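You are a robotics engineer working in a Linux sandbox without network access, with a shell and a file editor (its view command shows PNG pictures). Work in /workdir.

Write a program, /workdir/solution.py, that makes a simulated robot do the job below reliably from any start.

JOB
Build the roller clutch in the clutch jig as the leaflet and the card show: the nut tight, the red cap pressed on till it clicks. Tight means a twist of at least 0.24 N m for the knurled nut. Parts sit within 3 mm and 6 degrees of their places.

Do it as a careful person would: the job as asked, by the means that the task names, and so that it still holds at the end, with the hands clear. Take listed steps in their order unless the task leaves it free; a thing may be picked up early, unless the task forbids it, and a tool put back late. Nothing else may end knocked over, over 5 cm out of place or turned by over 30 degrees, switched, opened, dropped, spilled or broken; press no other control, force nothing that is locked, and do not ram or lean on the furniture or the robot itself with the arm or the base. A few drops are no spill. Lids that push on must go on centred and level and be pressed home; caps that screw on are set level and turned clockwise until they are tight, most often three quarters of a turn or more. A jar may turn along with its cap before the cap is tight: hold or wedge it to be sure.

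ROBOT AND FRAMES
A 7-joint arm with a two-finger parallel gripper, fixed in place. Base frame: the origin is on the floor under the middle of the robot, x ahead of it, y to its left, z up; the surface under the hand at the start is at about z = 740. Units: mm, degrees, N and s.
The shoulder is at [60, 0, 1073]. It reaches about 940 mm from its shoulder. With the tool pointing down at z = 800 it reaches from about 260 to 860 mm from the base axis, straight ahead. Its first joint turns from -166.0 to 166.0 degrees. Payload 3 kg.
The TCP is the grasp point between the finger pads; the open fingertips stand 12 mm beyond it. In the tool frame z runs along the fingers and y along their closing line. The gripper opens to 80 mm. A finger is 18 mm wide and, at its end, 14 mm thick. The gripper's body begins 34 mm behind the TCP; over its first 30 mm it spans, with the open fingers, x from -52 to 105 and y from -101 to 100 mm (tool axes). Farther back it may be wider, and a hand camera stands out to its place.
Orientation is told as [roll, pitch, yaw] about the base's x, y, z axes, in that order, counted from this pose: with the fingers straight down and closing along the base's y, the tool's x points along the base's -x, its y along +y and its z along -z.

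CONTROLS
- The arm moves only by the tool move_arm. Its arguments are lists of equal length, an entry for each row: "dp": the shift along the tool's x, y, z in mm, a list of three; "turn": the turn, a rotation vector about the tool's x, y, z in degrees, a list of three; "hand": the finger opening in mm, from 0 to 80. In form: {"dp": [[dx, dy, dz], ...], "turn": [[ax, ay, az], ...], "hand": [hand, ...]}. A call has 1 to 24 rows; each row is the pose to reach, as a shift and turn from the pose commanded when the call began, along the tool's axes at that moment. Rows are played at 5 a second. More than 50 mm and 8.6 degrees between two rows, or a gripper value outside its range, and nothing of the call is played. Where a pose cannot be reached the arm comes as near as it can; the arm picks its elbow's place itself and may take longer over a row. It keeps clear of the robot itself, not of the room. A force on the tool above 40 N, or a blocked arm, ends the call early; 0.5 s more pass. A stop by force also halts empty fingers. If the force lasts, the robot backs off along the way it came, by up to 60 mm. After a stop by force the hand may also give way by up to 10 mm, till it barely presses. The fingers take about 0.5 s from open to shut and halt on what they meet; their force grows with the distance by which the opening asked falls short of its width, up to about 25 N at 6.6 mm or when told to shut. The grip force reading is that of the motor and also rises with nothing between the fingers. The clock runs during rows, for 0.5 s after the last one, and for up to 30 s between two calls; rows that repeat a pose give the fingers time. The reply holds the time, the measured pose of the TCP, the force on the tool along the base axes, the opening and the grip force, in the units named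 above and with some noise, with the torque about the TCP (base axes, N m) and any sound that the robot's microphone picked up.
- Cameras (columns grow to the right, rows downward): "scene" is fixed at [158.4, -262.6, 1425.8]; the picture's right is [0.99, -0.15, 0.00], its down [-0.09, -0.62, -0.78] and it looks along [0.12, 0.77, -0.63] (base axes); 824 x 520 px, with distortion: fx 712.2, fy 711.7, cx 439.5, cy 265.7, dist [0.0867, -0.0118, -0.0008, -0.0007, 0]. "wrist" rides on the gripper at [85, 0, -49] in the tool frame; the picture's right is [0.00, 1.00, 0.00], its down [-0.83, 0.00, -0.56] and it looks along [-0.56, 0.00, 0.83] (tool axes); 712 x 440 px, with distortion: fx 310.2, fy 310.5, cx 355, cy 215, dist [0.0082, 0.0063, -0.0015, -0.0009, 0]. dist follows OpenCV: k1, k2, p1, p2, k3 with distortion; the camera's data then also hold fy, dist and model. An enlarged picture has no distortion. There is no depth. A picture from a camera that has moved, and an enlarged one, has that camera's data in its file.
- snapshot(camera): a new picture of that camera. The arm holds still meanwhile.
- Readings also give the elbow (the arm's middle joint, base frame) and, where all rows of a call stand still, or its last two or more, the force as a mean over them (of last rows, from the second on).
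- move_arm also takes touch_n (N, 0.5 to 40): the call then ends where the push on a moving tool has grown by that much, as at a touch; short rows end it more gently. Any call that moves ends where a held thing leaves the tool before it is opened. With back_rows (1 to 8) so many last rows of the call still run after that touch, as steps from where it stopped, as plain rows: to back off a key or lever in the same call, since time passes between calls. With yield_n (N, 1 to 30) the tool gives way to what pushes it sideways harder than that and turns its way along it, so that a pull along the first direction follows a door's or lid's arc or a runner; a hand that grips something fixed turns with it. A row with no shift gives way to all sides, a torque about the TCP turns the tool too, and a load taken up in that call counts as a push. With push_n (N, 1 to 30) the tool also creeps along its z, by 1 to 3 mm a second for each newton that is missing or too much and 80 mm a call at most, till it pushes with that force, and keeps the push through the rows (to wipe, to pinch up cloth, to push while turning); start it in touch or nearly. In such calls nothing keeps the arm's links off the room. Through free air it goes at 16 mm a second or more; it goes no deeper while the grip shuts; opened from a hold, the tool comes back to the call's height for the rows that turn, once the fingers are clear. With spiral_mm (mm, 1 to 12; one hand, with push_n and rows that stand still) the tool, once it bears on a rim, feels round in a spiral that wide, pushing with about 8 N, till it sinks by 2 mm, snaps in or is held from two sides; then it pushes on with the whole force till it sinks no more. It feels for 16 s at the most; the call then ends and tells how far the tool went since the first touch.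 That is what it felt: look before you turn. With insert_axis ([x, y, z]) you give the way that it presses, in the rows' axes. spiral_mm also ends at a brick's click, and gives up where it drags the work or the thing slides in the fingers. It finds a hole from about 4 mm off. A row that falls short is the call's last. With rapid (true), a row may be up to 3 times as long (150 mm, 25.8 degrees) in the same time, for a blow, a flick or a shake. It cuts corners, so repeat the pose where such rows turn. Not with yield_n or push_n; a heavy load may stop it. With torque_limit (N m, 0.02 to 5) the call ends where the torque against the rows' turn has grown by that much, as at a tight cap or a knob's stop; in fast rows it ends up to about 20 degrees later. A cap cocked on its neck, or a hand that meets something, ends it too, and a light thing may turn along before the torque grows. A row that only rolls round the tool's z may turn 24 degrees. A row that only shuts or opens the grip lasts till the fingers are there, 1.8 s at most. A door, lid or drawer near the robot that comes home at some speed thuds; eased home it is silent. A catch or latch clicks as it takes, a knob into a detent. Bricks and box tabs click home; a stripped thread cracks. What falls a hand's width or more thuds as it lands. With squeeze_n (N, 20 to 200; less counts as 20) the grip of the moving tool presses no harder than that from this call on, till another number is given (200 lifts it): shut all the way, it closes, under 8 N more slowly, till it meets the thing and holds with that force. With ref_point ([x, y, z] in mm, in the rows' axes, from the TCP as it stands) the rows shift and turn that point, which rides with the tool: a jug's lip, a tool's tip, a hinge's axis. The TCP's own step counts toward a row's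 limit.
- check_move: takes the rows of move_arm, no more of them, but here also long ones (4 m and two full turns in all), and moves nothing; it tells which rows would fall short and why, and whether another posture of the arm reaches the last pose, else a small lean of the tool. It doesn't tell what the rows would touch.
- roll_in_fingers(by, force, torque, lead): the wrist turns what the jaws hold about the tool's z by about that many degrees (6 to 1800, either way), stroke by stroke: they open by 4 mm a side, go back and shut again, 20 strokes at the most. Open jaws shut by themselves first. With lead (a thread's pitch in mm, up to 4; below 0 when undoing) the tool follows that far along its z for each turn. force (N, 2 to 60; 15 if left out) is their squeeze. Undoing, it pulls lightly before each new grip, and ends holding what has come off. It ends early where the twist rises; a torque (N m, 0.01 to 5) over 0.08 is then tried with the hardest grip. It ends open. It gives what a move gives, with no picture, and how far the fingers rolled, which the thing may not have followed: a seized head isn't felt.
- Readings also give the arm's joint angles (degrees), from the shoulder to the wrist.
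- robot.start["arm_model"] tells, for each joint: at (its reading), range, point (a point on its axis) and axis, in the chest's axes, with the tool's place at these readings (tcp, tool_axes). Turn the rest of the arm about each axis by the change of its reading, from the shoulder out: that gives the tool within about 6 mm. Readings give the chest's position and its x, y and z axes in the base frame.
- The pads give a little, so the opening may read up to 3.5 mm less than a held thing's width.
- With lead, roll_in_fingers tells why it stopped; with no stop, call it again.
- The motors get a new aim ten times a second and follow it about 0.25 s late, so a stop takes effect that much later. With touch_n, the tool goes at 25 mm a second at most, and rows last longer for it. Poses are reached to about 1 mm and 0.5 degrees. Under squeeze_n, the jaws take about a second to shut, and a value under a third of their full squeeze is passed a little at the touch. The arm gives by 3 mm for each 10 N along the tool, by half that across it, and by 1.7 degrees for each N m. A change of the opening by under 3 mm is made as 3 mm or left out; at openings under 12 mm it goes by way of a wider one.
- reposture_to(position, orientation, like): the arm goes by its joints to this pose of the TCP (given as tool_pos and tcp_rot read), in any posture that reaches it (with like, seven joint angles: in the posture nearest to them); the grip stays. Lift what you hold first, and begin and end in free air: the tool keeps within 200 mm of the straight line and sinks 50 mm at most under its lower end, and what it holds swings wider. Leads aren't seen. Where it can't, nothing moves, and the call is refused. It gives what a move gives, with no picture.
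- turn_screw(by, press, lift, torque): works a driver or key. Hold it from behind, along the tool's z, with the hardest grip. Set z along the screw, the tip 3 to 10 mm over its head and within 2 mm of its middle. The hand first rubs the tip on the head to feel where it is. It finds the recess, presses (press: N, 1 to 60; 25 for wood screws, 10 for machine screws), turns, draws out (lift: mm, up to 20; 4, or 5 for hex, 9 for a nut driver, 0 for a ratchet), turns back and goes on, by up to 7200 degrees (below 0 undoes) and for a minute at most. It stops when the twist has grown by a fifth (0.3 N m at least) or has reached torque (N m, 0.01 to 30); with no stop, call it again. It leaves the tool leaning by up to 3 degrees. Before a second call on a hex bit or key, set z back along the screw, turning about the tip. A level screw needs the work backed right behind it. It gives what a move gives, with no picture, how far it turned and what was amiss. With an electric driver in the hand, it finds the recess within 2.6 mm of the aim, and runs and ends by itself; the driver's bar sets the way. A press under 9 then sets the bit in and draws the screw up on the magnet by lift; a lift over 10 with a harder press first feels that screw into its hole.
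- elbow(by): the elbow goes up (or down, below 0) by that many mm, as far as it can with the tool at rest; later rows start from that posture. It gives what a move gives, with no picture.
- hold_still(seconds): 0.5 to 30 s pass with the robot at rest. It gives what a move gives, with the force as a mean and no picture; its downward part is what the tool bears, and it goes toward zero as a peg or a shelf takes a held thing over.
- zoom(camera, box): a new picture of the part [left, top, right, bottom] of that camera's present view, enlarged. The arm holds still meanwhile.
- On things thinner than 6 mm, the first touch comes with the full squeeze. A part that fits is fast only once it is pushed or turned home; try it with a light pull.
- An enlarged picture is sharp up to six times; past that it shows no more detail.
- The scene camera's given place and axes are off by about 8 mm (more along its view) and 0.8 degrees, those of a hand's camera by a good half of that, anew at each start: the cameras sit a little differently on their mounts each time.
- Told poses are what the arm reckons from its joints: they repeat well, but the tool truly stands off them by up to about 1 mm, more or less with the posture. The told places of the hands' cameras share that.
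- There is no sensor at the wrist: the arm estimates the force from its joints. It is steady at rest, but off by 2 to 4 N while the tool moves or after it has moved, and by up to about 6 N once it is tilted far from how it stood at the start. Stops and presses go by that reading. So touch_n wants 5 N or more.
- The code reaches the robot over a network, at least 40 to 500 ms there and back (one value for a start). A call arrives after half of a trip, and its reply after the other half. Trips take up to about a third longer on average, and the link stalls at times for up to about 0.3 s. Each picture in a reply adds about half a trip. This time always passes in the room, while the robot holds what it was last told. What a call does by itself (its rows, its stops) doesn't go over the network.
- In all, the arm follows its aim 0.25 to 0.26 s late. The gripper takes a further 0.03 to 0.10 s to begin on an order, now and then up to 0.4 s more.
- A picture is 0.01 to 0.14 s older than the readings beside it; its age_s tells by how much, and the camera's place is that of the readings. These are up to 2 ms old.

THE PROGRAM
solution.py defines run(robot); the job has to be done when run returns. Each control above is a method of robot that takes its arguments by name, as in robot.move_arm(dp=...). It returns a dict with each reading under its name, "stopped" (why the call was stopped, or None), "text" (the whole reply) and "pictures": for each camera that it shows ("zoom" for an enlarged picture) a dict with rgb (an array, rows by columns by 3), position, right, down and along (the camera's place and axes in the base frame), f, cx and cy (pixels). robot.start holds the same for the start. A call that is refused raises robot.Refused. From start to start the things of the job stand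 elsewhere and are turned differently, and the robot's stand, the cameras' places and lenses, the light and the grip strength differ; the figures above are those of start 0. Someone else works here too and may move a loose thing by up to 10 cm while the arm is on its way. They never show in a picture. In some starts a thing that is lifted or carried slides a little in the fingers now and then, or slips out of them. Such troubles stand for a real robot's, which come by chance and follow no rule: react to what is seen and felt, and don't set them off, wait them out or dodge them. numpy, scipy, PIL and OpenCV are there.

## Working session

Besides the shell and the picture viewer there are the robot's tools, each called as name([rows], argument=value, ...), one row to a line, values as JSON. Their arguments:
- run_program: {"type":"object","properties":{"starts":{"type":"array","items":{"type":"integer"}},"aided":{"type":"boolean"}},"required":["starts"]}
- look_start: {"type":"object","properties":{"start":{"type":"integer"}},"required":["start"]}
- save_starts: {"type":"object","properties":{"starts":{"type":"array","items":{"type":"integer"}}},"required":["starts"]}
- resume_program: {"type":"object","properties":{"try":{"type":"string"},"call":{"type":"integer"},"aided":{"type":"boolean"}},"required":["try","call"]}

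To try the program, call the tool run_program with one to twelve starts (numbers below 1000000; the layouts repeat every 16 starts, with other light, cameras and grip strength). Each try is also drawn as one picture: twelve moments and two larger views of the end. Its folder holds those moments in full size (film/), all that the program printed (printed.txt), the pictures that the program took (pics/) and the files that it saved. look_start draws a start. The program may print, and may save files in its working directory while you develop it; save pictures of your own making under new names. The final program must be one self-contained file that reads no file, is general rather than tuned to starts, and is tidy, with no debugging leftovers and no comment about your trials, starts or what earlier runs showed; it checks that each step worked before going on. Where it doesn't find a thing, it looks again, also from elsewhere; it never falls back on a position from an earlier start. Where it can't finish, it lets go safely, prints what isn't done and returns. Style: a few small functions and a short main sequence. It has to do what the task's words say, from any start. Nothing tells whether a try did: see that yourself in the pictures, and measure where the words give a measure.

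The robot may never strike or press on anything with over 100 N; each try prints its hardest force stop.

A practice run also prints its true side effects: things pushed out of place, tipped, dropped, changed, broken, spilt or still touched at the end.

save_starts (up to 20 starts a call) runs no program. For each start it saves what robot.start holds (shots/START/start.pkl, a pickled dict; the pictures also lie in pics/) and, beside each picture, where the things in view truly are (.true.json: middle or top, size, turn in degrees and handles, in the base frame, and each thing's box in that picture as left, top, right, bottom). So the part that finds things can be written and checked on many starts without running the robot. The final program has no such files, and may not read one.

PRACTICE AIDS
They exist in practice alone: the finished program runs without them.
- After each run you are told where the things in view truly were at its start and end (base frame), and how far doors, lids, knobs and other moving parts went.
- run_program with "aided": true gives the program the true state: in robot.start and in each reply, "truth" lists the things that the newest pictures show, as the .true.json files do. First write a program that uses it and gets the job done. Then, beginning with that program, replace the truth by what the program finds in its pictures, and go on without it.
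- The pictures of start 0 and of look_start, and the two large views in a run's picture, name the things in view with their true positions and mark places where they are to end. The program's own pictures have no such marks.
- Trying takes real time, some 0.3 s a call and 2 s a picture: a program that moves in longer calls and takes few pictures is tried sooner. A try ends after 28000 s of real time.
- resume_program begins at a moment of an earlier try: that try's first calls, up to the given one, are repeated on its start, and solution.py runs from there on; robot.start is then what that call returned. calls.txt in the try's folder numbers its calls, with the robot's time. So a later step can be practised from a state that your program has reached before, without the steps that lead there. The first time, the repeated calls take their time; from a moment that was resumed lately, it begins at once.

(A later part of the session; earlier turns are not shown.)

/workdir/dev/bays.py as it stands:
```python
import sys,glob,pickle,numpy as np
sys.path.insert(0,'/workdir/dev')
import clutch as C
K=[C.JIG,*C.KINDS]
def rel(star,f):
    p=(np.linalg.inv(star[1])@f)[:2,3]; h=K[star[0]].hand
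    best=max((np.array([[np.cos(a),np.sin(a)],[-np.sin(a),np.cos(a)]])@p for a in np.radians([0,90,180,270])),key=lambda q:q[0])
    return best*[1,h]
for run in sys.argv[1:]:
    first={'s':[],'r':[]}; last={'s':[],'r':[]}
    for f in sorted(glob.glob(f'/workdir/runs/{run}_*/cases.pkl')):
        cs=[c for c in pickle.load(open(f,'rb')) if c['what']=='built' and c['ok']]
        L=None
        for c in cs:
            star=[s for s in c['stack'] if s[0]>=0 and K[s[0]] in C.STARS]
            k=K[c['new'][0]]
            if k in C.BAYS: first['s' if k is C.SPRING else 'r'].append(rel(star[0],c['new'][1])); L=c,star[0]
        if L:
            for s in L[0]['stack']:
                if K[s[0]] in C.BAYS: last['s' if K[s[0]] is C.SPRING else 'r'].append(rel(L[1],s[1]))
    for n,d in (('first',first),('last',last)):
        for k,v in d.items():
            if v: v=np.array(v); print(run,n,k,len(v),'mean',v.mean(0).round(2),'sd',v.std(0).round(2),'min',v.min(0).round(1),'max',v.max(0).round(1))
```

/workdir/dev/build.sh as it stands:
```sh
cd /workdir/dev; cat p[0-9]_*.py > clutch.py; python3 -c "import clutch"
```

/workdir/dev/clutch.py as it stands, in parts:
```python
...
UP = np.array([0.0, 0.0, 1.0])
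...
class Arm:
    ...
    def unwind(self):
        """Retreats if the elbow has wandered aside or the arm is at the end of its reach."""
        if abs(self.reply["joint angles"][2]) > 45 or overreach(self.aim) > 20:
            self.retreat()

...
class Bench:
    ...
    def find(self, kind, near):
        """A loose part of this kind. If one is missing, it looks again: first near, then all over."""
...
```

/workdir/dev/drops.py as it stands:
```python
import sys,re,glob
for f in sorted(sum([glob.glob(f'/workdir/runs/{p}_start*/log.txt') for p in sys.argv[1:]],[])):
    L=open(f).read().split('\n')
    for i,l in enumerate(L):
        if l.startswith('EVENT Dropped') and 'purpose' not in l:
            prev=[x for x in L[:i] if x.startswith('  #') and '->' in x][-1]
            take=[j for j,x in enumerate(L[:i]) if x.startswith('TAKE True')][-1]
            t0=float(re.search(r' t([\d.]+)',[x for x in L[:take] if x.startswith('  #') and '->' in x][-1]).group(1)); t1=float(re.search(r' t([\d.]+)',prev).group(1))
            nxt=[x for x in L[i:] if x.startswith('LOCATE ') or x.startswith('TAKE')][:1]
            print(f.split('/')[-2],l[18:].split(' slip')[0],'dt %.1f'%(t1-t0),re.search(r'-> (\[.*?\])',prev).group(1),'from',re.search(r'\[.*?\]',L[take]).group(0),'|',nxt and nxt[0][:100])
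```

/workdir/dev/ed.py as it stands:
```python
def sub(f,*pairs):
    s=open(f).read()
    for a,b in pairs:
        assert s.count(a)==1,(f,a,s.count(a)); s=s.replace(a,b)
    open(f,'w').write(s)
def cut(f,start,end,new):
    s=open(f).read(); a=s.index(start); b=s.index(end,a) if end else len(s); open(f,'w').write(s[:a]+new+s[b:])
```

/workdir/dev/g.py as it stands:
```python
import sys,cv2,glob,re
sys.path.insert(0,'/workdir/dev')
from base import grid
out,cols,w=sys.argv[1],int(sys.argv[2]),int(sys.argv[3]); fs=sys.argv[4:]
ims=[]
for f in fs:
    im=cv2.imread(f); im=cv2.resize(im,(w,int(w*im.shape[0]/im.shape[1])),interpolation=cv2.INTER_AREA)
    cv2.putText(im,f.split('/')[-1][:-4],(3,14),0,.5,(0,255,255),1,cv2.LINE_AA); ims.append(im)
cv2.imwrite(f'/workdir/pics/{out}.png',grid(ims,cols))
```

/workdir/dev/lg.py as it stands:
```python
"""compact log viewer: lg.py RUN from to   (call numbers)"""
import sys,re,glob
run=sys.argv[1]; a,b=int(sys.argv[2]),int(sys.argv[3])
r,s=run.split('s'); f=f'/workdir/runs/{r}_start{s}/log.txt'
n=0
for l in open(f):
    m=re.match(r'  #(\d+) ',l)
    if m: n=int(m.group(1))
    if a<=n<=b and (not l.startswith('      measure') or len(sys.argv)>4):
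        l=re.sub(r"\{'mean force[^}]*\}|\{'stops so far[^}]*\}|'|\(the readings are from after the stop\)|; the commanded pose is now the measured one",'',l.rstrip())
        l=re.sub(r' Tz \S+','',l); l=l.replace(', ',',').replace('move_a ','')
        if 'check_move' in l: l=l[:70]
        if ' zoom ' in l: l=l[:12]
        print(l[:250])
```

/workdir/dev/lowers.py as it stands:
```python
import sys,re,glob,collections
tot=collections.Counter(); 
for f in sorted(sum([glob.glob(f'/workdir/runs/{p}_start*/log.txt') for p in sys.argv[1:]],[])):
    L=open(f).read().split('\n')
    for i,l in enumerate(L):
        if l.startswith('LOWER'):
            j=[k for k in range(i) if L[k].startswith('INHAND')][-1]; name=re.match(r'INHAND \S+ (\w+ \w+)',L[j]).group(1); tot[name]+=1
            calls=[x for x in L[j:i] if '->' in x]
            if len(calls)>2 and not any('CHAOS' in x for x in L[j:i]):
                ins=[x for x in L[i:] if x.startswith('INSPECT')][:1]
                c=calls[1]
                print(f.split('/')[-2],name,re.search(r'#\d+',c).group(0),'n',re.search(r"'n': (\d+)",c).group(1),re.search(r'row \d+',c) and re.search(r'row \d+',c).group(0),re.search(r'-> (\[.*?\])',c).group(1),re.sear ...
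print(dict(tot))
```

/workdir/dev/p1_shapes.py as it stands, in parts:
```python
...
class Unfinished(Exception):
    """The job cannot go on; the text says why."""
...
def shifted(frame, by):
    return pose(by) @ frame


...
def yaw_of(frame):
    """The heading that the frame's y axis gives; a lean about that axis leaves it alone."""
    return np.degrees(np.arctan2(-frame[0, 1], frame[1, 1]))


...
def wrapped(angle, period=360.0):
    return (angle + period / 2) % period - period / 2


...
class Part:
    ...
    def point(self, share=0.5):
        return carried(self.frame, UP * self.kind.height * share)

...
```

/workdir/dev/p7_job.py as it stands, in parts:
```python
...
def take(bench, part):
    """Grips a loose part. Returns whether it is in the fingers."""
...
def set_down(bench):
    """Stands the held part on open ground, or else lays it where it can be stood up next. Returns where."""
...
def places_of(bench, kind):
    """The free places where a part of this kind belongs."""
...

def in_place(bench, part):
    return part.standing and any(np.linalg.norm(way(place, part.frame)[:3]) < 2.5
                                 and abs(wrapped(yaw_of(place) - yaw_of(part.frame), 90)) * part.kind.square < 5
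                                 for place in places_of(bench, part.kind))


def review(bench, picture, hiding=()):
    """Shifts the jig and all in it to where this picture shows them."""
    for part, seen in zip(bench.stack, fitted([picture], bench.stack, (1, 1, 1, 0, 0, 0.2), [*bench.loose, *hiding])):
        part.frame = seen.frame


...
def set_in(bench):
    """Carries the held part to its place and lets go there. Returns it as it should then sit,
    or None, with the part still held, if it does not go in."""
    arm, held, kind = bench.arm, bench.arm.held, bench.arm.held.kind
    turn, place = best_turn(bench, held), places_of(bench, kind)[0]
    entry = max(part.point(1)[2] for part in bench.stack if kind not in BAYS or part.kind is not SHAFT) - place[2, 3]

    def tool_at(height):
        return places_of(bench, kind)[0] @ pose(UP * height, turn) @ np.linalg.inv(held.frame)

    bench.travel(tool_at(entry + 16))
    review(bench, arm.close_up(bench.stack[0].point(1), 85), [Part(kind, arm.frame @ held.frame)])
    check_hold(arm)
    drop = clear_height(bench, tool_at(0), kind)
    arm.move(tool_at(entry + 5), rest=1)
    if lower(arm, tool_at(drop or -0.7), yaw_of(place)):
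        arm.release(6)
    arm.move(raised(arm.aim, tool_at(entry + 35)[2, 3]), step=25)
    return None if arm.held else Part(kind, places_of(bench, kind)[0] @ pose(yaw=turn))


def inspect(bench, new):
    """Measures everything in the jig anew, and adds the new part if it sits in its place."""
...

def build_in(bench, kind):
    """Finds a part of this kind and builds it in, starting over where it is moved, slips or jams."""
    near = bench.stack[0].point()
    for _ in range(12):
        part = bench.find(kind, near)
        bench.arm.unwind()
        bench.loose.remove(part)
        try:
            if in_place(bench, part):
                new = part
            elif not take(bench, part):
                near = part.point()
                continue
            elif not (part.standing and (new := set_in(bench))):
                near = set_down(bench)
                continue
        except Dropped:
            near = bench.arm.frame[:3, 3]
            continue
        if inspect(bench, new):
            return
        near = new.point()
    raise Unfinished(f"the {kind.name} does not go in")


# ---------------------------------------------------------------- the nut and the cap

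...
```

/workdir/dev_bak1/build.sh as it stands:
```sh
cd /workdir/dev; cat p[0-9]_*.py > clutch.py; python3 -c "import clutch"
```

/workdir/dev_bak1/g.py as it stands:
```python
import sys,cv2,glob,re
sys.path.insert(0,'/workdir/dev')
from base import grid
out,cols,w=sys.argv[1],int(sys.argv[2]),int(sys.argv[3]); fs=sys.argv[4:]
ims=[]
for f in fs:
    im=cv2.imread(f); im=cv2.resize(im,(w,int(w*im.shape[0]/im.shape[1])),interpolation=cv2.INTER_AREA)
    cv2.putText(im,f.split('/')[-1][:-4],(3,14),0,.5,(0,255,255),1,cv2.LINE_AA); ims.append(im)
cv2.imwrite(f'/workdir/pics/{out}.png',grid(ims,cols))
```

```bash
cd /workdir; python3 dev/bays.py 034; python3 dev/lowers.py 034 | tail -30; grep -h -E "EVENT|LOCATE|SETDOWN|TAKE False|INSPECT False|SIGHT False|LOWER False|FALLEN" runs/034_start69/log.txt | cut -c1-200
```

```text
034 first s 48 mean [27.6   8.49] sd [0.6  0.62] min [26.3  7.1] max [28.9  9.8]
034 first r 48 mean [28.06 -5.  ] sd [0.48 0.53] min [27.2 -6.4] max [29.4 -4.1]
034 last s 48 mean [27.6   8.46] sd [0.64 0.76] min [25.9  6.8] max [28.6 10. ]
034 last r 48 mean [27.84 -5.01] sd [0.73 0.71] min [25.4 -6.6] max [29.1 -3.3]
034_start57 clutch shaft #58 n 4 row 3 [232.0, 619.5, 813.1] [0.2, -0.4, -2.0] | True off [-0.83 -0.26  0.7 ] | True 
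034_start62 steel roller #202 n 4 row 4 [324.9, 496.5, 823.4] [1.6, -1.8, 1.1] | True off [ 0.78  0.59 -0.42] | True 
034_start63 rubber spring #182 n 4 row 4 [326.4, 537.6, 823.2] [-0.1, 0.0, -0.3] | True off [ 0.9  -0.5   0.12] | False
034_start66 steel roller #277 n 4 row 4 [421.0, -352.9, 820.9] [0.4, 1.1, 4.8] | True off [ 0.39  0.54 -0.08] | True 
034_start68 rubber spring #212 n 4 row 4 [561.1, 98.5, 821.9] [0.8, -1.4, -1.5] | True off [ 0.03 -0.93  0.03] | True 
034_start68 steel roller #343 n 4 row 4 [548.1, 96.7, 819.4] [-0.3, 0.6, -0.3] | True off [ 0.26 -1.04  0.21] | True 
{'clutch shaft': 12, 'bronze bush': 12, 'clutch drum': 12, 'cam star': 12, 'rubber spring': 48, 'steel roller': 48, 'clutch cover': 12, 'knurled nut': 12, 'thread cap': 12}
EVENT Dropped the clutch shaft slipped out of the fingers
FALLEN clutch shaft [513.7  326.86 777.53] 43 [-14.  14.] cpu 17 (np.float64(0.45), 106)
LOCATE [512.  340.2 756.6] tilt 106 s0.45 | T [513.0, 340.0, 756.0] y-42.0 t106 z[716.0, 796.0]
TAKE False clutch shaft [505.96 301.68 767.46] ypr [ -41.85   62.96 -126.05] s0.45 held None
FALLEN clutch shaft [505.7  320.86 777.53] 43 [-14.  14.] cpu 26 (np.float64(0.48), 108)
LOCATE [511.8 339.8 758. ] tilt 108 s0.48 | T [513.0, 340.0, 756.0] y-42.0 t106 z[716.0, 797.0]
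SETDOWN [341.7  304.86 740.53]
FALLEN clutch shaft [331.7  298.86 763.53] 43 [0.] cpu 26 (np.float64(0.43), 106)
LOCATE [332.2 302.1 757.2] tilt 106 s0.43 | T [333.0, 303.0, 756.0] y55.0 t106 z[715.0, 798.0]
FALLEN clutch shaft [357.7  292.86 763.53] 43 [0.] cpu 22 (np.float64(0.41), 106)
LOCATE [332.1 302.2 757. ] tilt 106 s0.41 | T [333.0, 303.0, 756.0] y55.0 t106 z[715.0, 798.0]
FALLEN clutch shaft [305.7  306.86 763.53] 43 [0.] cpu 16 (np.float64(0.44), 107)
LOCATE [332.2 302.3 757.2] tilt 107 s0.44 | T [333.0, 303.0, 756.0] y55.0 t106 z[715.0, 798.0]
FALLEN clutch shaft [341.7  304.86 763.53] 55 [0.] cpu 16 (np.float64(0.44), 107)
LOCATE [332.3 302.9 757.2] tilt 107 s0.44 | T [333.0, 303.0, 756.0] y55.0 t106 z[715.0, 798.0]
FALLEN clutch shaft [501.7  224.86 777.53] 65 [-14.  14.] cpu 16 (np.float64(0.21), 146)
LOCATE [467.2 241.  790.2] tilt 146 s0.21 | T [333.0, 303.0, 756.0] y55.0 t106 z[715.0, 798.0]
SETDOWN [341.7   34.86 740.53]
FALLEN clutch shaft [335.7   32.86 763.53] 43 [0.] cpu 19 (np.float64(0.62), 0)
LOCATE [340.8  33.7 781. ] tilt 0 s0.62 | T [341.0, 34.0, 780.0] y-177.0 t0 z[740.0, 821.0]
FALLEN rubber spring [485.7  356.86 746.53] 18 [0.] cpu 6 (np.float64(0.67), 90)
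LOCATE [486.5 351.6 746.5] tilt 90 s0.67 | T [487.0, 352.0, 746.0] y-105.0 t90 z[739.0, 753.0]
TAKE False rubber spring [496.19 349.16 746.57] ypr [ -13.73   89.89 -179.7 ] s0.67 held None
FALLEN rubber spring [487.7  350.86 746.53] 18 [0.] cpu 6 (np.float64(0.73), 90)
LOCATE [486.4 351.8 746.5] tilt 90 s0.73 | T [487.0, 352.0, 746.0] y-104.0 t90 z[739.0, 753.0]
TAKE False rubber spring [496.09 349.32 746.53] ypr [ 76.56  88.21 -89.06] s0.73 held None
FALLEN rubber spring [487.7  350.86 746.53] 18 [0.] cpu 6 (np.float64(0.75), 90)
LOCATE [486.6 351.8 746.6] tilt 90 s0.75 | T [487.0, 352.0, 746.0] y-104.0 t90 z[739.0, 753.0]
SETDOWN [341.7  364.86 740.53]
FALLEN rubber spring [335.7  358.86 746.53] 18 [0.] cpu 5 (np.float64(0.61), 90)
LOCATE [334.6 358.  746.5] tilt 90 s0.61 | T [335.0, 358.0, 746.0] y-28.0 t90 z[738.0, 754.0]
EVENT Dropped the rubber spring slipped out of the fingers
FALLEN rubber spring [343.7  324.86 746.53] 18 [0.] cpu 7 (np.float64(0.86), 0)
LOCATE [342.9 323.5 750.5] tilt 0 s0.86 | T [343.0, 324.0, 750.0] y-72.0 t0 z[740.0, 760.0]
FALLEN steel roller [487.7  384.86 747.53] 19 [0.] cpu 6 (np.float64(0.56), 89)
LOCATE [489.6 381.8 747.6] tilt 89 s0.56 | T [490.0, 382.0, 747.0] y80.0 t90 z[737.0, 757.0]
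SETDOWN [341.7  154.86 740.53]
FALLEN steel roller [341.7  152.86 747.53] 19 [0.] cpu 5 (np.float64(0.87), 0)
LOCATE [342.4 155.3 750.5] tilt 0 s0.87 | T [343.0, 156.0, 750.0] y61.0 t0 z[740.0, 760.0]
```

```bash
cd /workdir; grep -c "" runs/034_start63/log.txt; grep -n -E "INSPECT False|TAKE False|SIGHT False|LOWER False|EVENT" runs/034_*/log.txt | cut -c1-190; python3 dev/lg.py 034s63 178 204 | cut -c1-210
```

```text
941
runs/034_start58/log.txt:689:EVENT Dropped the knurled nut slipped out of the fingers
runs/034_start60/log.txt:198:SIGHT False bronze bush [ 56.   729.86 741.05] ypr [-0.  0.  0.] s0.80 | T [107.0, 757.0, 744.0] y168.0 t0 z[740.0, 749.0]
runs/034_start60/log.txt:199:TAKE False bronze bush [ 56.   729.86 741.05] ypr [-0.  0.  0.] s0.80 held None
runs/034_start62/log.txt:683:EVENT Dropped the knurled nut slipped out of the fingers
runs/034_start62/log.txt:722:SIGHT False knurled nut [440.62 469.83 740.46] ypr [120.  -0.  -0.] s0.86 | T [415.0, 396.0, 746.0] y48.0 t1 z[740.0, 752.0]
runs/034_start62/log.txt:723:TAKE False knurled nut [440.62 469.83 740.46] ypr [120.  -0.  -0.] s0.86 held None
runs/034_start63/log.txt:458:INSPECT False rubber spring [26.69  8.57 37.89] ypr [15.25  0.    0.  ] s0.00 | T [327.0, 537.0, 788.0] y18.0 t0 z[778.0, 798.0]
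runs/034_start63/log.txt:649:INSPECT False steel roller [ -5.6  -28.48  37.84] ypr [-104.44   -0.      0.  ] s0.00 | T [277.0, 534.0, 788.0] y-6.0 t0 z[778.0, 798.0]
runs/034_start65/log.txt:506:SIGHT False steel roller [324.44 350.43 740.77] ypr [ 0. -0. -0.] s0.72 | T [339.0, 401.0, 750.0] y125.0 t0 z[740.0, 760.0]
runs/034_start65/log.txt:507:TAKE False steel roller [324.44 350.43 740.77] ypr [ 0. -0. -0.] s0.72 held None
runs/034_start66/log.txt:271:SIGHT False cam star [ 325.73 -238.05  739.57] ypr [39.09  0.    0.  ] s0.68 | T [248.0, -259.0, 750.0] y-140.0 t0 z[740.0, 759.0]
runs/034_start66/log.txt:272:TAKE False cam star [ 325.73 -238.05  739.57] ypr [39.09  0.    0.  ] s0.68 held None
runs/034_start67/log.txt:230:SIGHT False clutch shaft [663.75 425.74 740.45] ypr [-48.65  -0.    -0.  ] s0.59 | T [372.0, 602.0, 780.0] y-137.0 t0 z[740.0, 821.0]
runs/034_start67/log.txt:231:TAKE False clutch shaft [663.75 425.74 740.45] ypr [-48.65  -0.    -0.  ] s0.59 held None
runs/034_start68/log.txt:369:INSPECT False rubber spring [-8.27 28.57 37.8 ] ypr [105.59  -0.     0.  ] s0.00 | T [544.0, 155.0, 788.0] y105.0 t0 z[778.0, 798.0]
runs/034_start68/log.txt:612:SIGHT False steel roller [665.73 278.22 739.14] ypr [ 0. -0. -0.] s0.64 | T [663.0, 212.0, 747.0] y-1.0 t90 z[738.0, 756.0]
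runs/034_start68/log.txt:613:TAKE False steel roller [665.73 278.22 739.14] ypr [ 0. -0. -0.] s0.64 held None
runs/034_start69/log.txt:181:EVENT Dropped the clutch shaft slipped out of the fingers
runs/034_start69/log.txt:232:TAKE False clutch shaft [505.96 301.68 767.46] ypr [ -41.85   62.96 -126.05] s0.45 held None
runs/034_start69/log.txt:661:TAKE False rubber spring [496.19 349.16 746.57] ypr [ -13.73   89.89 -179.7 ] s0.67 held None
runs/034_start69/log.txt:743:TAKE False rubber spring [496.09 349.32 746.53] ypr [ 76.56  88.21 -89.06] s0.73 held None
runs/034_start69/log.txt:875:EVENT Dropped the rubber spring slipped out of the fingers
  #178 t227.3 {n: 10,d: [4.3,23.1,14.5],h: 0.0} -> [325.1,537.3,845.2] [-0.1,-8.3,-29.5] F [-0.5,0.4,-2.1] op 10.2 24.2 j3 -16.7
  #179 zoom 
REVIEW clutch jig [301.86 549.57 740.67] ypr [-45.08  -0.     0.  ] s0.00
  #180 zoom 
INHAND None rubber spring [-0. -0.  0.] ypr [ 0.  0. -0.] s0.00 | T [326.0,537.0,829.0] y18.0 t0 z[819.0,839.0]
  #181 t229.1 {n: 2,d: [1.3,0.3,10.8],h: 0.0} -> [326.0,536.8,833.9] [0.2,-7.8,-30.0] F [-0.4,-0.5,-1.6] op 10.2 24.0 j3 -16.1
  #182 t230.6 {n: 4,d: [2.7,0.0,18.5],h: 0.0,touch_n: 7} -> [326.4,537.6,823.2] [0.1,-8.0,-29.9] F [-0.1,0.0,-0.3] op 10.2 24.1 j3 -15.9 stopped in row 4: the force on the tool changed by as much as was asked; 
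  #183 t231.7 {n: 3,d: [-1.3,-0.2,-2.2],h: 0.0} -> [326.2,536.7,825.8] [0.1,-8.0,-29.8] F [-0.6,-0.8,-1.1] op 10.2 24.1 j3 -16.0
  #184 t233.3 {n: 5,d: [1.4,-0.0,9.9],h: 0.0,touch_n: 10} -> [326.4,536.9,815.8] [0.1,-8.0,-29.9] F [-0.1,1.6,-1.3] op 10.2 23.5 j3 -15.6
LOWER True off [ 0.9  -0.5   0.12]
  #185 t234.4 {n: 2,d: [0.0,0.0,0.0],h: 18.0} -> [326.4,536.8,815.8] [0.1,-8.0,-29.9] F [0.0,1.4,-1.3] op 18.4 0.1 j3 -15.6  
  #186 t235.4 {n: 2,d: [-6.8,0.0,-48.2],h: 18.0} -> [325.4,536.2,864.3] [0.1,-7.9,-29.8] F [0.4,1.0,-2.3] op 18.4 0.2 j3 -16.7
  #187 t236.8 {n: 2,d: [-0.0,0.0,0.0],h: 80.0} -> [326.2,536.9,864.4] [0.1,-8.0,-29.9] F [-0.7,0.1,-2.3] op 79.6 0.1 j3 -16.7  
  #188 zoom 
REVIEW clutch jig [301.85 549.51 740.72] ypr [-45.05  -0.     0.  ] s0.00
INSPECT False rubber spring [26.69  8.57 37.89] ypr [15.25  0.    0.  ] s0.00 | T [327.0,537.0,788.0] y18.0 t0 z[778.0,798.0]
  #189 t241.1 {n: 6,d: [-34.1,0.0,-243.2],h: 80.0} -> [326.3,537.0,1110.5] [0.1,-7.9,-29.8] F [0.9,1.5,-1.0] op 79.6 0.1 j3 -16.4
  #190 t245.2 {n: 18,d: [-0.5,0.3,0.1],h: 80.0} -> [326.4,537.3,1110.3] [-0.2,23.9,63.4] F [0.2,-0.1,-1.9] op 79.6 0.1 j3 -10.5  
  #191 snapshot {camera: wrist}
  #192 zoom 
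IDENT [ 59.69 973.48 740.35] 7.5 steel roller [478.86 278.83 740.35] ypr [ 0. -0. -0.] s0.78 | T [480.0,279.0,750.0] y-31.0 t0 z[740.0,760.0]
  #193 zoom 
IDENT [ 15.69 995.48 740.35] 6.8 None
  #194 zoom 
IDENT [  27.69 1007.48  740.35] 7.1 None
  #195 zoom 
IDENT [ -14.31 1031.48  740.35] 7.5 None
  #196 check_move {n: 9,d: [-130.8,0.0,123.9],h: 80.0} every row is in
EASIEST [357.55 598.59 943.66] twist 0 lean 24 room [ 50.    43.86 165.86] strain 0.0 cost 0.0
  #197 t251.5 {n: 14,d: [-130.8,0.0,123.9],h: 80.0} -> [357.8,598.3,943.6] [-0.3,24.0,63.3] F [1.1,1.8,-1.6] op 79.6 0.0 j3 -0.9
  #198 zoom 
  #199 check_move {n: 9,d: [46.8,0.0,64.9],h: 80.0} every row is in re
EASIEST [326.77 536.67 903.35] twist -90 lean 0 room [ 50.   110.31 189.11] strain 1.8 cost 0.0
  #200 t256.0 {n: 19,d: [46.8,0.0,64.9],h: 80.0} -> [326.5,536.2,903.4] [-0.2,0.0,-26.4] F [-0.4,1.8,-1.7] op 79.6 0.0 j3 -12.0
  #201 zoom 
  #202 check_move {n: 9,d: [-0.0,0.0,0.0],h: 80.0} every row is in rea
EASIEST [326.77 536.67 903.35] twist 90 lean 0 room [ 50.   110.31 189.11] strain 1.8 cost 0.0
  #203 t260.7 {n: 20,d: [-0.0,0.0,-0.0],h: 80.0} -> [326.6,536.6,903.4] [0.2,0.1,116.1] F [-0.4,1.0,-0.6] op 79.6 0.1 j3 10.6
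  #204 t262.7 {n: 7,d: [-0.0,-0.0,0.0],h: 80.0} -> [326.4,536.9,903.6] [0.1,0.2,153.6] F [0.6,1.3,-0.9] op 79.6 0.1 j3 15.0  
```

```bash
cd /workdir; python3 dev/g.py a 2 712 runs/034_start63/o_0188_built.png $(grep -B4 "INSPECT False steel" runs/034_start63/log.txt >/dev/null; ls runs/034_start63/o_*built.png | awk 'NR==12') $(ls runs/034_start68/o_*built.png | awk 'NR==5 || NR==6'); ls runs/034_start63/o_*built.png runs/034_start68/o_*built.png | tr '\n' ' '; grep -n -E "INSPECT|LOCATE" runs/034_start68/log.txt | cut -c1-170; grep -n -E "INSPECT|LOCATE" runs/034_start63/log.txt | cut -c1-170
```

```text
runs/034_start63/o_0062_built.png runs/034_start63/o_0080_built.png runs/034_start63/o_0098_built.png runs/034_start63/o_0116_built.png runs/034_start63/o_0134_built.png runs/034_start63/o_0151_built.png runs/034_start63/o_0168_built.png runs/034_start63/o_0188_built.png runs/034_start63/o_0217_built.png runs/034_start63/o_0236_built.png runs/034_start63/o_0254_built.png runs/034_start63/o_0272_built.png runs/034_start63/o_0303_built.png runs/034_start63/o_0320_built.png runs/034_start63/o_0338_built.png runs/034_start63/o_0355_built.png runs/034_start63/o_0388_built.png runs/034_start63/o_0406_built.png runs/034_start68/o_0061_built.png runs/034_start68/o_0078_built.png runs/034_start68/o_0096_built.png runs/034_start68/o_0114_built.png runs/034_start68/o_0132_built.png runs/034_start68/o_0150_built.png runs/034_start68/o_0181_built.png runs/034_start68/o_0198_built.png runs/034_start68/o_0218_built.png runs/034_start68/o_0236_built.png runs/034_start68/o_0254_built.png runs/034_start68/o_0329_built.png runs/034_start68/o_0349_built.png runs/034_start68/o_0366_built.png runs/034_start68/o_0384_built.png runs/034_start68/o_0417_built.png runs/034_start68/o_0434_built.png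 188:INSPECT True clutch shaft [-0.03  0.44 10.13] ypr [ 0.12 -0.    0.  ] s0.65 | T [552.0, 125.0, 790.0] y-89.0 t0 z[750.0, 831.0]
221:INSPECT True bronze bush [-0.18  0.51 29.98] ypr [ 0.12 -0.    0.  ] s0.71 | T [552.0, 125.0, 774.0] y12.0 t0 z[770.0, 779.0]
256:INSPECT True clutch drum [-0.34  1.25 33.12] ypr [15.17 -0.    0.  ] s0.79 | T [552.0, 126.0, 788.0] y-37.0 t0 z[773.0, 803.0]
294:INSPECT True cam star [ 0.42  0.91 38.98] ypr [ 0.66 -0.    0.  ] s0.58 | T [552.0, 126.0, 789.0] y-179.0 t0 z[779.0, 799.0]
331:INSPECT True rubber spring [28.37  9.9  37.57] ypr [15.69 -0.    0.  ] s0.73 | T [580.0, 135.0, 788.0] y-175.0 t0 z[778.0, 798.0]
369:INSPECT False rubber spring [-8.27 28.57 37.8 ] ypr [105.59  -0.     0.  ] s0.00 | T [544.0, 155.0, 788.0] y105.0 t0 z[778.0, 798.0]
429:LOCATE [544.  154.6 786.9] tilt 0 s0.82 | T [544.0, 155.0, 788.0] y105.0 t0 z[778.0, 798.0]
439:INSPECT True rubber spring [-7.49 29.8  37.5 ] ypr [ 0.08 -0.    0.  ] s0.77 | T [544.0, 155.0, 788.0] y105.0 t0 z[778.0, 798.0]
477:INSPECT True rubber spring [-27.31  -6.97  38.27] ypr [15.65 -0.    0.  ] s0.78 | T [525.0, 118.0, 788.0] y-51.0 t0 z[778.0, 798.0]
519:INSPECT True rubber spring [  8.82 -26.82  37.83] ypr [-44.6  -0.    0. ] s0.67 | T [561.0, 98.0, 788.0] y30.0 t0 z[778.0, 798.0]
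560:INSPECT True steel roller [27.96 -3.15 37.71] ypr [15.67 -0.    0.  ] s0.60 | T [580.0, 122.0, 788.0] y166.0 t0 z[778.0, 798.0]
602:INSPECT True steel roller [ 5.61 29.33 37.7 ] ypr [45.92 -0.    0.  ] s0.67 | T [558.0, 154.0, 788.0] y117.0 t0 z[778.0, 798.0]
665:LOCATE [662.7 211.6 746.1] tilt 90 s0.64 | T [663.0, 212.0, 747.0] y-1.0 t90 z[738.0, 756.0]
722:LOCATE [394.  206.7 749.1] tilt 0 s0.84 | T [394.0, 207.0, 750.0] y2.0 t0 z[740.0, 760.0]
764:INSPECT True steel roller [-27.53   6.19  38.15] ypr [15.65 -0.    0.  ] s0.76 | T [524.0, 131.0, 788.0] y-12.0 t0 z[778.0, 798.0]
810:INSPECT True steel roller [ -4.28 -27.17  37.66] ypr [60.28  0.    0.  ] s0.72 | T [548.0, 97.0, 788.0] y94.0 t0 z[778.0, 798.0]
854:INSPECT True clutch cover [-0.28  1.21 58.92] ypr [15.55 -0.   -0.  ] s0.59 | T [552.0, 126.0, 805.0] y-70.0 t0 z[799.0, 812.0]
900:INSPECT True knurled nut [-0.48  0.68 82.49] ypr [15.5  0.   0. ] s0.65 | T [552.0, 125.0, 828.0] y-120.0 t0 z[822.0, 833.0]
950:INSPECT True knurled nut [ 0.13 -0.52 72.57] ypr [15.49  0.    0.  ] s0.69 | T [552.0, 125.0, 817.0] y-134.0 t0 z[812.0, 823.0]
996:INSPECT True thread cap [ 0.28 -0.18 85.12] ypr [15.48  0.    0.  ] s0.72 | T [552.0, 125.0, 832.0] y-80.0 t0 z[825.0, 839.0]
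197:INSPECT True clutch shaft [-3.400e-01  1.000e-02  1.001e+01] ypr [90.11  0.   -0.  ] s0.72 | T [302.0, 550.0, 790.0] y45.0 t0 z[750.0, 831.0]
231:INSPECT True bronze bush [-0.03 -0.16 29.77] ypr [90.11 -0.    0.  ] s0.76 | T [302.0, 549.0, 774.0] y140.0 t0 z[770.0, 779.0]
266:INSPECT True clutch drum [-1.42  0.14 32.67] ypr [120.22  -0.     0.  ] s0.79 | T [301.0, 550.0, 788.0] y69.0 t0 z[773.0, 803.0]
304:INSPECT True cam star [-9.100e-01 -2.000e-02  3.895e+01] ypr [90.4  0.   0. ] s0.61 | T [301.0, 550.0, 789.0] y135.0 t0 z[779.0, 799.0]
341:INSPECT True rubber spring [-9.55 27.6  37.88] ypr [105.41   0.     0.  ] s0.74 | T [315.0, 576.0, 788.0] y69.0 t0 z[778.0, 798.0]
378:INSPECT True rubber spring [-28.16  -8.05  38.1 ] ypr [165.3   0.    0. ] s0.84 | T [276.0, 564.0, 788.0] y156.0 t0 z[778.0, 798.0]
416:INSPECT True rubber spring [  7.02 -28.12  37.94] ypr [105.32   0.     0.  ] s0.77 | T [287.0, 525.0, 788.0] y85.0 t0 z[778.0, 798.0]
458:INSPECT False rubber spring [26.69  8.57 37.89] ypr [15.25  0.    0.  ] s0.00 | T [327.0, 537.0, 788.0] y18.0 t0 z[778.0, 798.0]
510:LOCATE [326.2 536.7 789. ] tilt 0 s0.74 | T [327.0, 537.0, 788.0] y18.0 t0 z[778.0, 798.0]
522:INSPECT True rubber spring [26.78  8.58 38.18] ypr [-165.15   -0.      0.  ] s0.79 | T [327.0, 537.0, 788.0] y18.0 t0 z[778.0, 798.0]
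564:INSPECT True steel roller [ 3.53 28.34 38.03] ypr [105.34   0.     0.  ] s0.65 | T [325.0, 567.0, 788.0] y43.0 t0 z[778.0, 798.0]
606:INSPECT True steel roller [-29.67   4.9   37.83] ypr [150.27   0.     0.  ] s0.66 | T [284.0, 574.0, 788.0] y-171.0 t0 z[778.0, 798.0]
649:INSPECT False steel roller [ -5.6  -28.48  37.84] ypr [-104.44   -0.      0.  ] s0.00 | T [277.0, 534.0, 788.0] y-6.0 t0 z[778.0, 798.0]
691:LOCATE [276.7 534.6 788.1] tilt 0 s0.61 | T [277.0, 534.0, 788.0] y-6.0 t0 z[778.0, 798.0]
706:INSPECT True steel roller [ -7.07 -27.98  37.21] ypr [105.07   0.     0.  ] s0.76 | T [277.0, 534.0, 788.0] y-6.0 t0 z[778.0, 798.0]
749:INSPECT True steel roller [27.18 -5.53 37.94] ypr [150.47   0.     0.  ] s0.75 | T [317.0, 526.0, 788.0] y-104.0 t0 z[778.0, 798.0]
794:INSPECT True clutch cover [-1.01 -0.4  58.89] ypr [105.46   0.     0.  ] s0.66 | T [301.0, 550.0, 805.0] y-150.0 t0 z[799.0, 812.0]
839:INSPECT True knurled nut [-0.44 -0.44 82.59] ypr [105.47   0.     0.  ] s0.64 | T [302.0, 550.0, 828.0] y-66.0 t0 z[822.0, 833.0]
889:INSPECT True knurled nut [-0.3   0.47 71.87] ypr [105.46   0.    -0.  ] s0.61 | T [302.0, 549.0, 817.0] y-80.0 t0 z[812.0, 823.0]
936:INSPECT True thread cap [-0.37  0.15 85.03] ypr [105.55   0.    -0.  ] s0.75 | T [302.0, 549.0, 832.0] y35.0 t0 z[825.0, 839.0]
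```

View /workdir/pics/a.png

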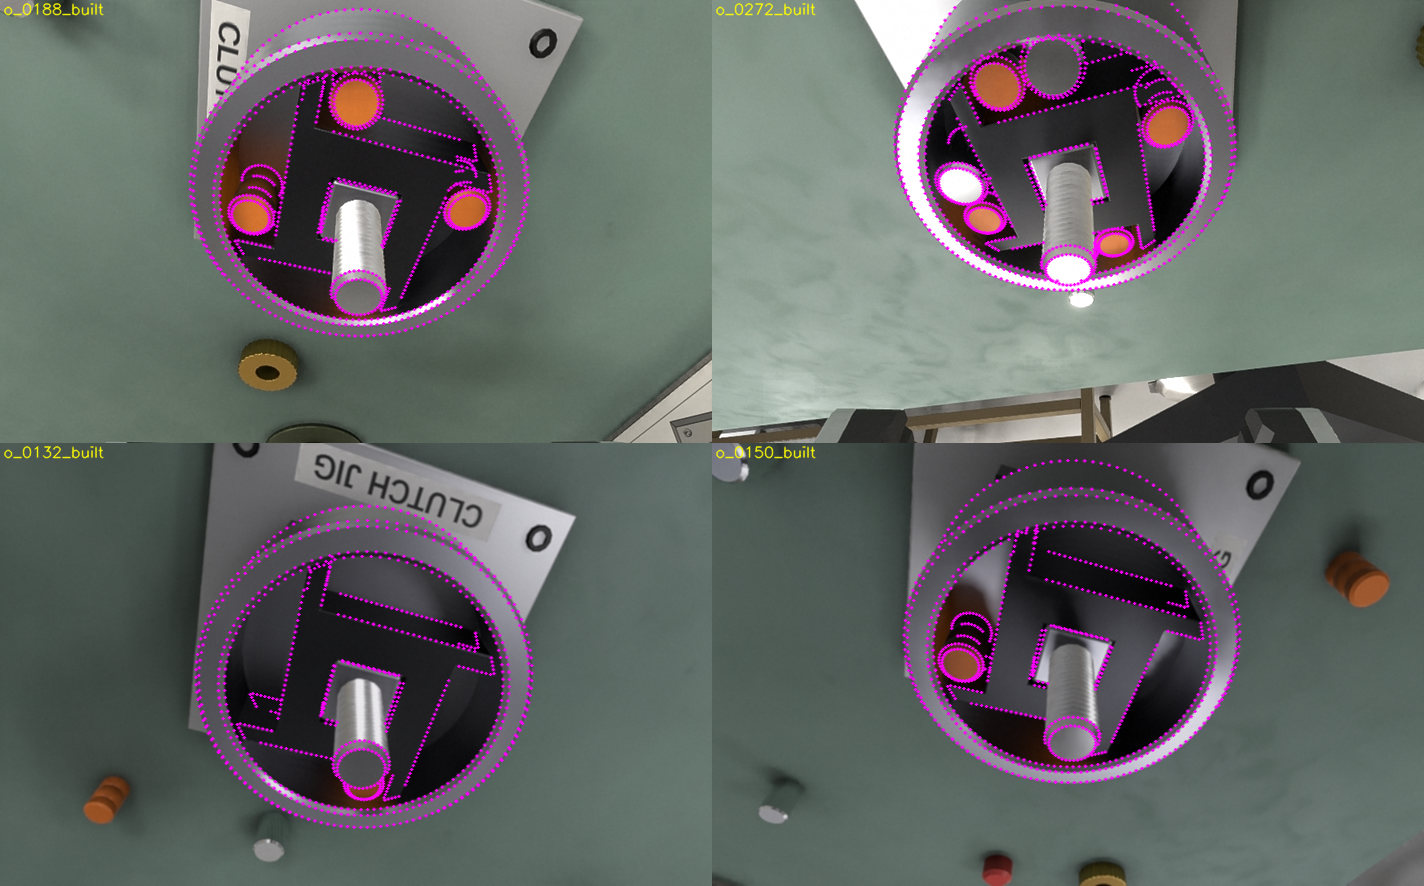

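```bash
cd /workdir; sed -n '650,662p;735,744p;222,233p' runs/034_start69/log.txt | cut -c1-330
```

```text
  #71 t116.2 move_a {'n': 20, 'd': [-0.1, -0.1, -0.1], 'h': 80.0} -> [513.7, 327.0, 892.3] [0.1, -0.2, 88.6] F [-0.3, 1.0, -0.9] Tz -0.05 op 80.0 0.1 j3 14.8  
  #72 t118.3 move_a {'n': 7, 'd': [0.0, 0.0, 0.0], 'h': 80.0} -> [513.9, 326.9, 892.0] [0.1, -0.1, 126.0] F [-0.6, 1.7, 0.2] Tz -0.07 op 80.0 0.0 j3 20.5  {'mean force': [-0.39, 1.45, 0.3]}
  #73 zoom {'camera': 'wrist', 'box': [105, 27, 619, 345]} 
FALLEN clutch shaft [513.7  326.86 777.53] 43 [-14.  14.] cpu 17 (np.float64(0.45), 106)
LOCATE [512.  340.2 756.6] tilt 106 s0.45 | T [513.0, 340.0, 756.0] y-42.0 t106 z[716.0, 796.0]
  #74 check_move {'n': 9, 'd': [-25.2, -19.7, 133.0], 'h': 80.0} every row is in reach
EASIEST [514.9  358.8  759.41] twist 18 lean 0 room [  3.29 104.   125.15] strain 0.4 cost 90.0
  #75 t141.4 move_a {'n': 20, 'd': [-25.2, -19.6, 58.0], 'h': 80.0} -> [515.2, 358.8, 834.3] [-0.2, -0.2, 56.1] F [0.7, 1.2, 1.0] Tz 0.0 op 80.0 0.1 j3 7.4  
  #76 t142.7 move_a {'n': 3, 'd': [0.1, 0.1, 57.0], 'h': 24.0} -> [515.1, 359.3, 777.5] [0.0, 0.1, 56.1] F [-0.5, -0.8, 0.9] Tz -0.03 op 24.2 0.2 j3 6.3  
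  #77 t144.2 move_a {'n': 4, 'd': [0.1, -0.0, 18.0], 'h': 24.0, 'touch_n': 8} -> [516.0, 359.1, 771.8] [-0.1, 0.1, 56.1] F [1.2, 0.4, -0.7] Tz 0.07 op 24.2 0.0 j3 6.2 stopped in row 4: the force on the tool changed by as much as was asked; the commanded pose now lies on the row's line, as far along as the tool got {'stopped in r
TAKE False clutch shaft [505.96 301.68 767.46] ypr [ -41.85   62.96 -126.05] s0.45 held None
  #78 t146.7 move_a {'n': 8, 'd': [0.1, 0.0, -338.3], 'h': 80.0} -> [514.0, 358.6, 1110.3] [0.0, 0.1, 56.1] F [-0.9, -0.8, -1.5] Tz 0.01 op 79.8 0.0 j3 11.1  
EASIEST [485.7  356.86 861.53] twist 60 lean 0 room [ 50.   126.82 188.82] strain 1.2 cost 4.5
  #288 t637.8 move_a {'n': 20, 'd': [0.0, -0.0, -0.0], 'h': 80.0} -> [485.7, 357.0, 861.4] [0.0, 0.1, 68.7] F [0.6, 0.2, -0.8] Tz 0.09 op 80.0 0.0 j3 21.1  
  #289 t640.0 move_a {'n': 7, 'd': [0.0, 0.0, 0.0], 'h': 80.0} -> [485.7, 357.2, 862.2] [-0.2, 0.2, 99.9] F [0.5, -0.8, 0.1] Tz -0.19 op 80.0 0.0 j3 26.3  {'mean force': [0.46, -0.57, -0.03]}
  #290 zoom {'camera': 'wrist', 'box': [287, 139, 439, 233]} 
FALLEN rubber spring [485.7  356.86 746.53] 18 [0.] cpu 6 (np.float64(0.67), 90)
LOCATE [486.5 351.6 746.5] tilt 90 s0.67 | T [487.0, 352.0, 746.0] y-105.0 t90 z[739.0, 753.0]
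  #291 check_move {'n': 9, 'd': [1.1, 9.8, 105.4], 'h': 80.0} every row is in reach
EASIEST [476.31 354.13 756.23] twist -54 lean -22 room [  2.8  135.35 157.39] strain 1.1 cost 0.0
  #292 t652.0 move_a {'n': 19, 'd': [1.1, 9.7, 30.4], 'h': 80.0} -> [476.4, 354.0, 831.6] [0.1, -22.2, -14.1] F [0.6, 1.2, 0.6] Tz -0.16 op 80.0 0.1 j3 -23.2  
  #293 t653.4 move_a {'n': 3, 'd': [21.4, 0.0, 52.9], 'h': 24.0} -> [476.4, 354.1, 774.2] [0.1, -22.2, -14.1] F [-0.5, 1.7, 0.4] Tz 0.12 op 23.9 0.0 j3 -24.7  
  #294 t654.8 move_a {'n': 3, 'd': [6.8, -0.0, 16.7], 'h': 24.0, 'touch_n': 8} -> [476.2, 355.0, 767.3] [0.1, -22.2, -14.1] F [0.3, 0.7, 1.2] Tz 0.13 op 23.7 0.1 j3 -24.8 stopped in row 3: the force on the tool changed by as much as was asked; the commanded pose now lies on the row's line, as far along as the tool got {'stopped 
TAKE False rubber spring [496.19 349.16 746.57] ypr [ -13.73   89.89 -179.7 ] s0.67 held None
  #295 t657.2 move_a {'n': 8, 'd': [-128.5, 0.0, -317.9], 'h': 80.0} -> [476.8, 354.5, 1110.8] [0.1, -22.1, -14.1] F [1.1, 1.0, -0.7] Tz -0.18 op 79.8 0.1 j3 -17.0  
FALLEN rubber spring [487.7  350.86 746.53] 18 [0.] cpu 6 (np.float64(0.73), 90)
LOCATE [486.4 351.8 746.5] tilt 90 s0.73 | T [487.0, 352.0, 746.0] y-104.0 t90 z[739.0, 753.0]
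  #319 check_move {'n': 9, 'd': [-3.6, 6.7, 107.0], 'h': 80.0} every row is in reach
EASIEST [480.59 353.29 754.53] twist -79 lean 0 room [  6.02 120.42 139.62] strain 1.6 cost 90.0
  #320 t699.2 move_a {'n': 20, 'd': [-2.8, 5.3, -0.0], 'h': 80.0} -> [482.3, 352.2, 861.6] [0.1, 0.0, -10.6] F [-0.1, 0.4, -1.8] Tz -0.02 op 79.8 0.0 j3 -30.7  
  #321 t701.3 move_a {'n': 7, 'd': [1.6, 0.2, 32.0], 'h': 80.0} -> [480.9, 353.3, 829.1] [-0.1, 0.0, -39.5] F [0.3, 0.7, -0.2] Tz 0.06 op 79.8 0.0 j3 -31.7  
  #322 t702.7 move_a {'n': 3, 'd': [0.0, -0.0, 57.0], 'h': 24.0} -> [481.1, 353.0, 772.3] [0.0, 0.0, -39.5] F [0.3, 1.6, -0.2] Tz 0.1 op 24.2 0.2 j3 -26.6  
  #323 t704.2 move_a {'n': 3, 'd': [0.0, -0.0, 18.0], 'h': 24.0, 'touch_n': 8} -> [480.4, 354.1, 765.8] [0.2, 0.1, -39.4] F [-1.3, 0.4, 2.8] Tz 0.08 op 24.2 0.1 j3 -25.6 stopped in row 3: the force on the tool changed by as much as was asked; the commanded pose now lies on the row's line, as far along as the tool got {'stopped i
TAKE False rubber spring [496.09 349.32 746.53] ypr [ 76.56  88.21 -89.06] s0.73 held None
  #324 t706.7 move_a {'n': 8, 'd': [0.0, -0.0, -344.0], 'h': 80.0} -> [481.0, 353.1, 1108.7] [0.1, 0.1, -39.4] F [-1.4, 0.7, -0.3] Tz 0.0 op 80.0 0.1 j3 -40.2  
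```

```bash
cd /workdir/dev; cat > /tmp/e2.py <<'E'
import sys; sys.path.insert(0,'/workdir/dev')
from ed import sub, cut
cut('p7_job.py','def in_place(','def review(','''def in_place(bench, part):
    """The part at the height of its seat if it has come to stand in its place, or else None."""
    for place in places_of(bench, part.kind):
        off, turn = part.frame[:3, 3] - place[:3, 3], wrapped(yaw_of(place) - yaw_of(part.frame), 90)
        if part.standing and max(np.hypot(*off[:2]), abs(off[2])) < 3 and abs(turn) * part.kind.square < 5:
            return replace(part, frame=shifted(part.frame, -UP * off[2]))
    return None


''')
cut('p7_job.py','def build_in(','''# ---------------------------------------------------------------- the nut''','''def bring(bench, part):
    """Takes a loose part to its place. Returns it as it should then sit, or None, and where it was left."""
    if seated := in_place(bench, part):
        return seated, seated.point()
    try:
        if not take(bench, part):
            return None, part.point()
        if part.standing and (seated := set_in(bench)):
            return seated, seated.point()
        return None, set_down(bench)
    except Dropped:
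        return None, bench.arm.frame[:3, 3]


def build_in(bench, kind):
    """Finds a part of this kind and builds it in, starting over where it is moved, slips or jams."""
    near = bench.stack[0].point()
    for _ in range(12):
        part = bench.find(kind, near)
        bench.arm.unwind()
        bench.loose.remove(part)
        seated, near = bring(bench, part)
        if seated and inspect(bench, seated):
            return
    raise Unfinished(f"the {kind.name} does not go in")


''')
sub('p7_job.py',("tool_at(entry + 35)[2, 3]), step=25)","tool_at(entry + 85)[2, 3]), step=25)"))
E
python3 /tmp/e2.py && sh build.sh; python3 -c "import clutch"; cd ..; for s in 58 62; do grep -n -E "EVENT|LOCATE|IDENT.*nut|TAKE.*nut|SIGHT.*nut" runs/034_start$s/log.txt | cut -c1-170; done; python3 dev/drops.py 034
```

```text
109:IDENT [453.53 304.18 740.81] 16.8 knurled nut [450.22 305.59 740.81] ypr [-0. -0. -0.] s0.77 | T [450.0, 305.0, 745.0] y-19.0 t0 z[740.0, 751.0]
677:SIGHT True knurled nut [450.44 305.03 740.81] ypr [ 0.  0. -0.] s0.77 | T [450.0, 305.0, 745.0] y-19.0 t0 z[740.0, 751.0]
681:SIGHT True knurled nut [450.05 305.02 740.81] ypr [ 0. -0. -0.] s0.77 | T [450.0, 305.0, 745.0] y-19.0 t0 z[740.0, 751.0]
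684:TAKE True knurled nut [450.12 305.   740.79] ypr [ 0. -0.  0.] s0.77 held knurled nut [ 0.03 -0.   15.21] ypr [180.   0. 180.] s0.00
689:EVENT Dropped the knurled nut slipped out of the fingers
713:LOCATE [456.8 301.3 746.3] tilt 0 s0.78 | T [457.0, 301.0, 745.0] y-20.0 t0 z[740.0, 751.0]
719:SIGHT True knurled nut [456.72 300.9  740.81] ypr [-60.  -0.  -0.] s0.78 | T [457.0, 301.0, 745.0] y-20.0 t0 z[740.0, 751.0]
723:SIGHT True knurled nut [456.53 300.9  740.81] ypr [-60.  -0.  -0.] s0.78 | T [457.0, 301.0, 745.0] y-20.0 t0 z[740.0, 751.0]
726:TAKE True knurled nut [456.7  300.92 740.69] ypr [-60.  -0.  -0.] s0.78 held knurled nut [-0.15 -0.   15.31] ypr [180.   0. 180.] s0.00
152:IDENT [514.7  470.78 740.46] 17.4 knurled nut [512.91 466.68 740.46] ypr [-0. -0.  0.] s0.80 | T [512.0, 467.0, 745.0] y63.0 t0 z[740.0, 751.0]
671:SIGHT True knurled nut [512.64 467.25 740.46] ypr [-0. -0. -0.] s0.80 | T [512.0, 467.0, 745.0] y63.0 t0 z[740.0, 751.0]
675:SIGHT True knurled nut [512.64 467.26 740.46] ypr [-0. -0.  0.] s0.80 | T [512.0, 467.0, 745.0] y63.0 t0 z[740.0, 751.0]
678:TAKE True knurled nut [512.61 467.23 740.51] ypr [-0. -0.  0.] s0.80 held knurled nut [ 0.28  0.   15.19] ypr [-180.    0. -180.] s0.00
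683:EVENT Dropped the knurled nut slipped out of the fingers
712:LOCATE [440.5 469.7 746. ] tilt 0 s0.86 | T [440.0, 470.0, 745.0] y65.0 t0 z[740.0, 751.0]
718:SIGHT True knurled nut [440.62 469.83 740.46] ypr [120.  -0.  -0.] s0.86 | T [440.0, 470.0, 745.0] y65.0 t0 z[740.0, 751.0]
722:SIGHT False knurled nut [440.62 469.83 740.46] ypr [120.  -0.  -0.] s0.86 | T [415.0, 396.0, 746.0] y48.0 t1 z[740.0, 752.0]
723:TAKE False knurled nut [440.62 469.83 740.46] ypr [120.  -0.  -0.] s0.86 held None
748:LOCATE [415.7 396.3 746. ] tilt 0 s0.85 | T [415.0, 396.0, 745.0] y48.0 t0 z[740.0, 751.0]
754:SIGHT True knurled nut [415.92 396.28 740.46] ypr [ 0. -0. -0.] s0.85 | T [415.0, 396.0, 745.0] y48.0 t0 z[740.0, 751.0]
758:SIGHT True knurled nut [415.35 396.31 740.46] ypr [ 0. -0.  0.] s0.85 | T [415.0, 396.0, 745.0] y48.0 t0 z[740.0, 751.0]
761:TAKE True knurled nut [415.67 396.41 740.1 ] ypr [ 0. -0.  0.] s0.85 held knurled nut [-0.27 -0.   14.6 ] ypr [180.   0. 180.] s0.00
034_start58 knurled nut dt 3.2 [428.3, 345.7, 863.3] from [450.12 305.   740.79] | LOCATE [456.8 301.3 746.3] tilt 0 s0.78 | T [457.0, 301.0, 745.0] y-20.0 t0 z[740.0, 751.0]
034_start62 knurled nut dt 3.3 [423.3, 472.1, 863.2] from [512.61 467.23 740.51] | LOCATE [440.5 469.7 746. ] tilt 0 s0.86 | T [440.0, 470.0, 745.0] y65.0 t0 z[740.0, 751.0]
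034_start69 clutch shaft dt 3.0 [504.7, 230.1, 830.8] from [592.62 390.08 740.4 ] | LOCATE [512.  340.2 756.6] tilt 106 s0.45 | T [513.0, 340.0, 756.0] y-42.0 t106 z[716.0, 796.0]
034_start69 rubber spring dt 4.4 [344.8, 315.5, 784.0] from [329.95 349.18 746.53] | LOCATE [342.9 323.5 750.5] tilt 0 s0.86 | T [343.0, 324.0, 750.0] y-72.0 t0 z[740.0, 760.0]
```

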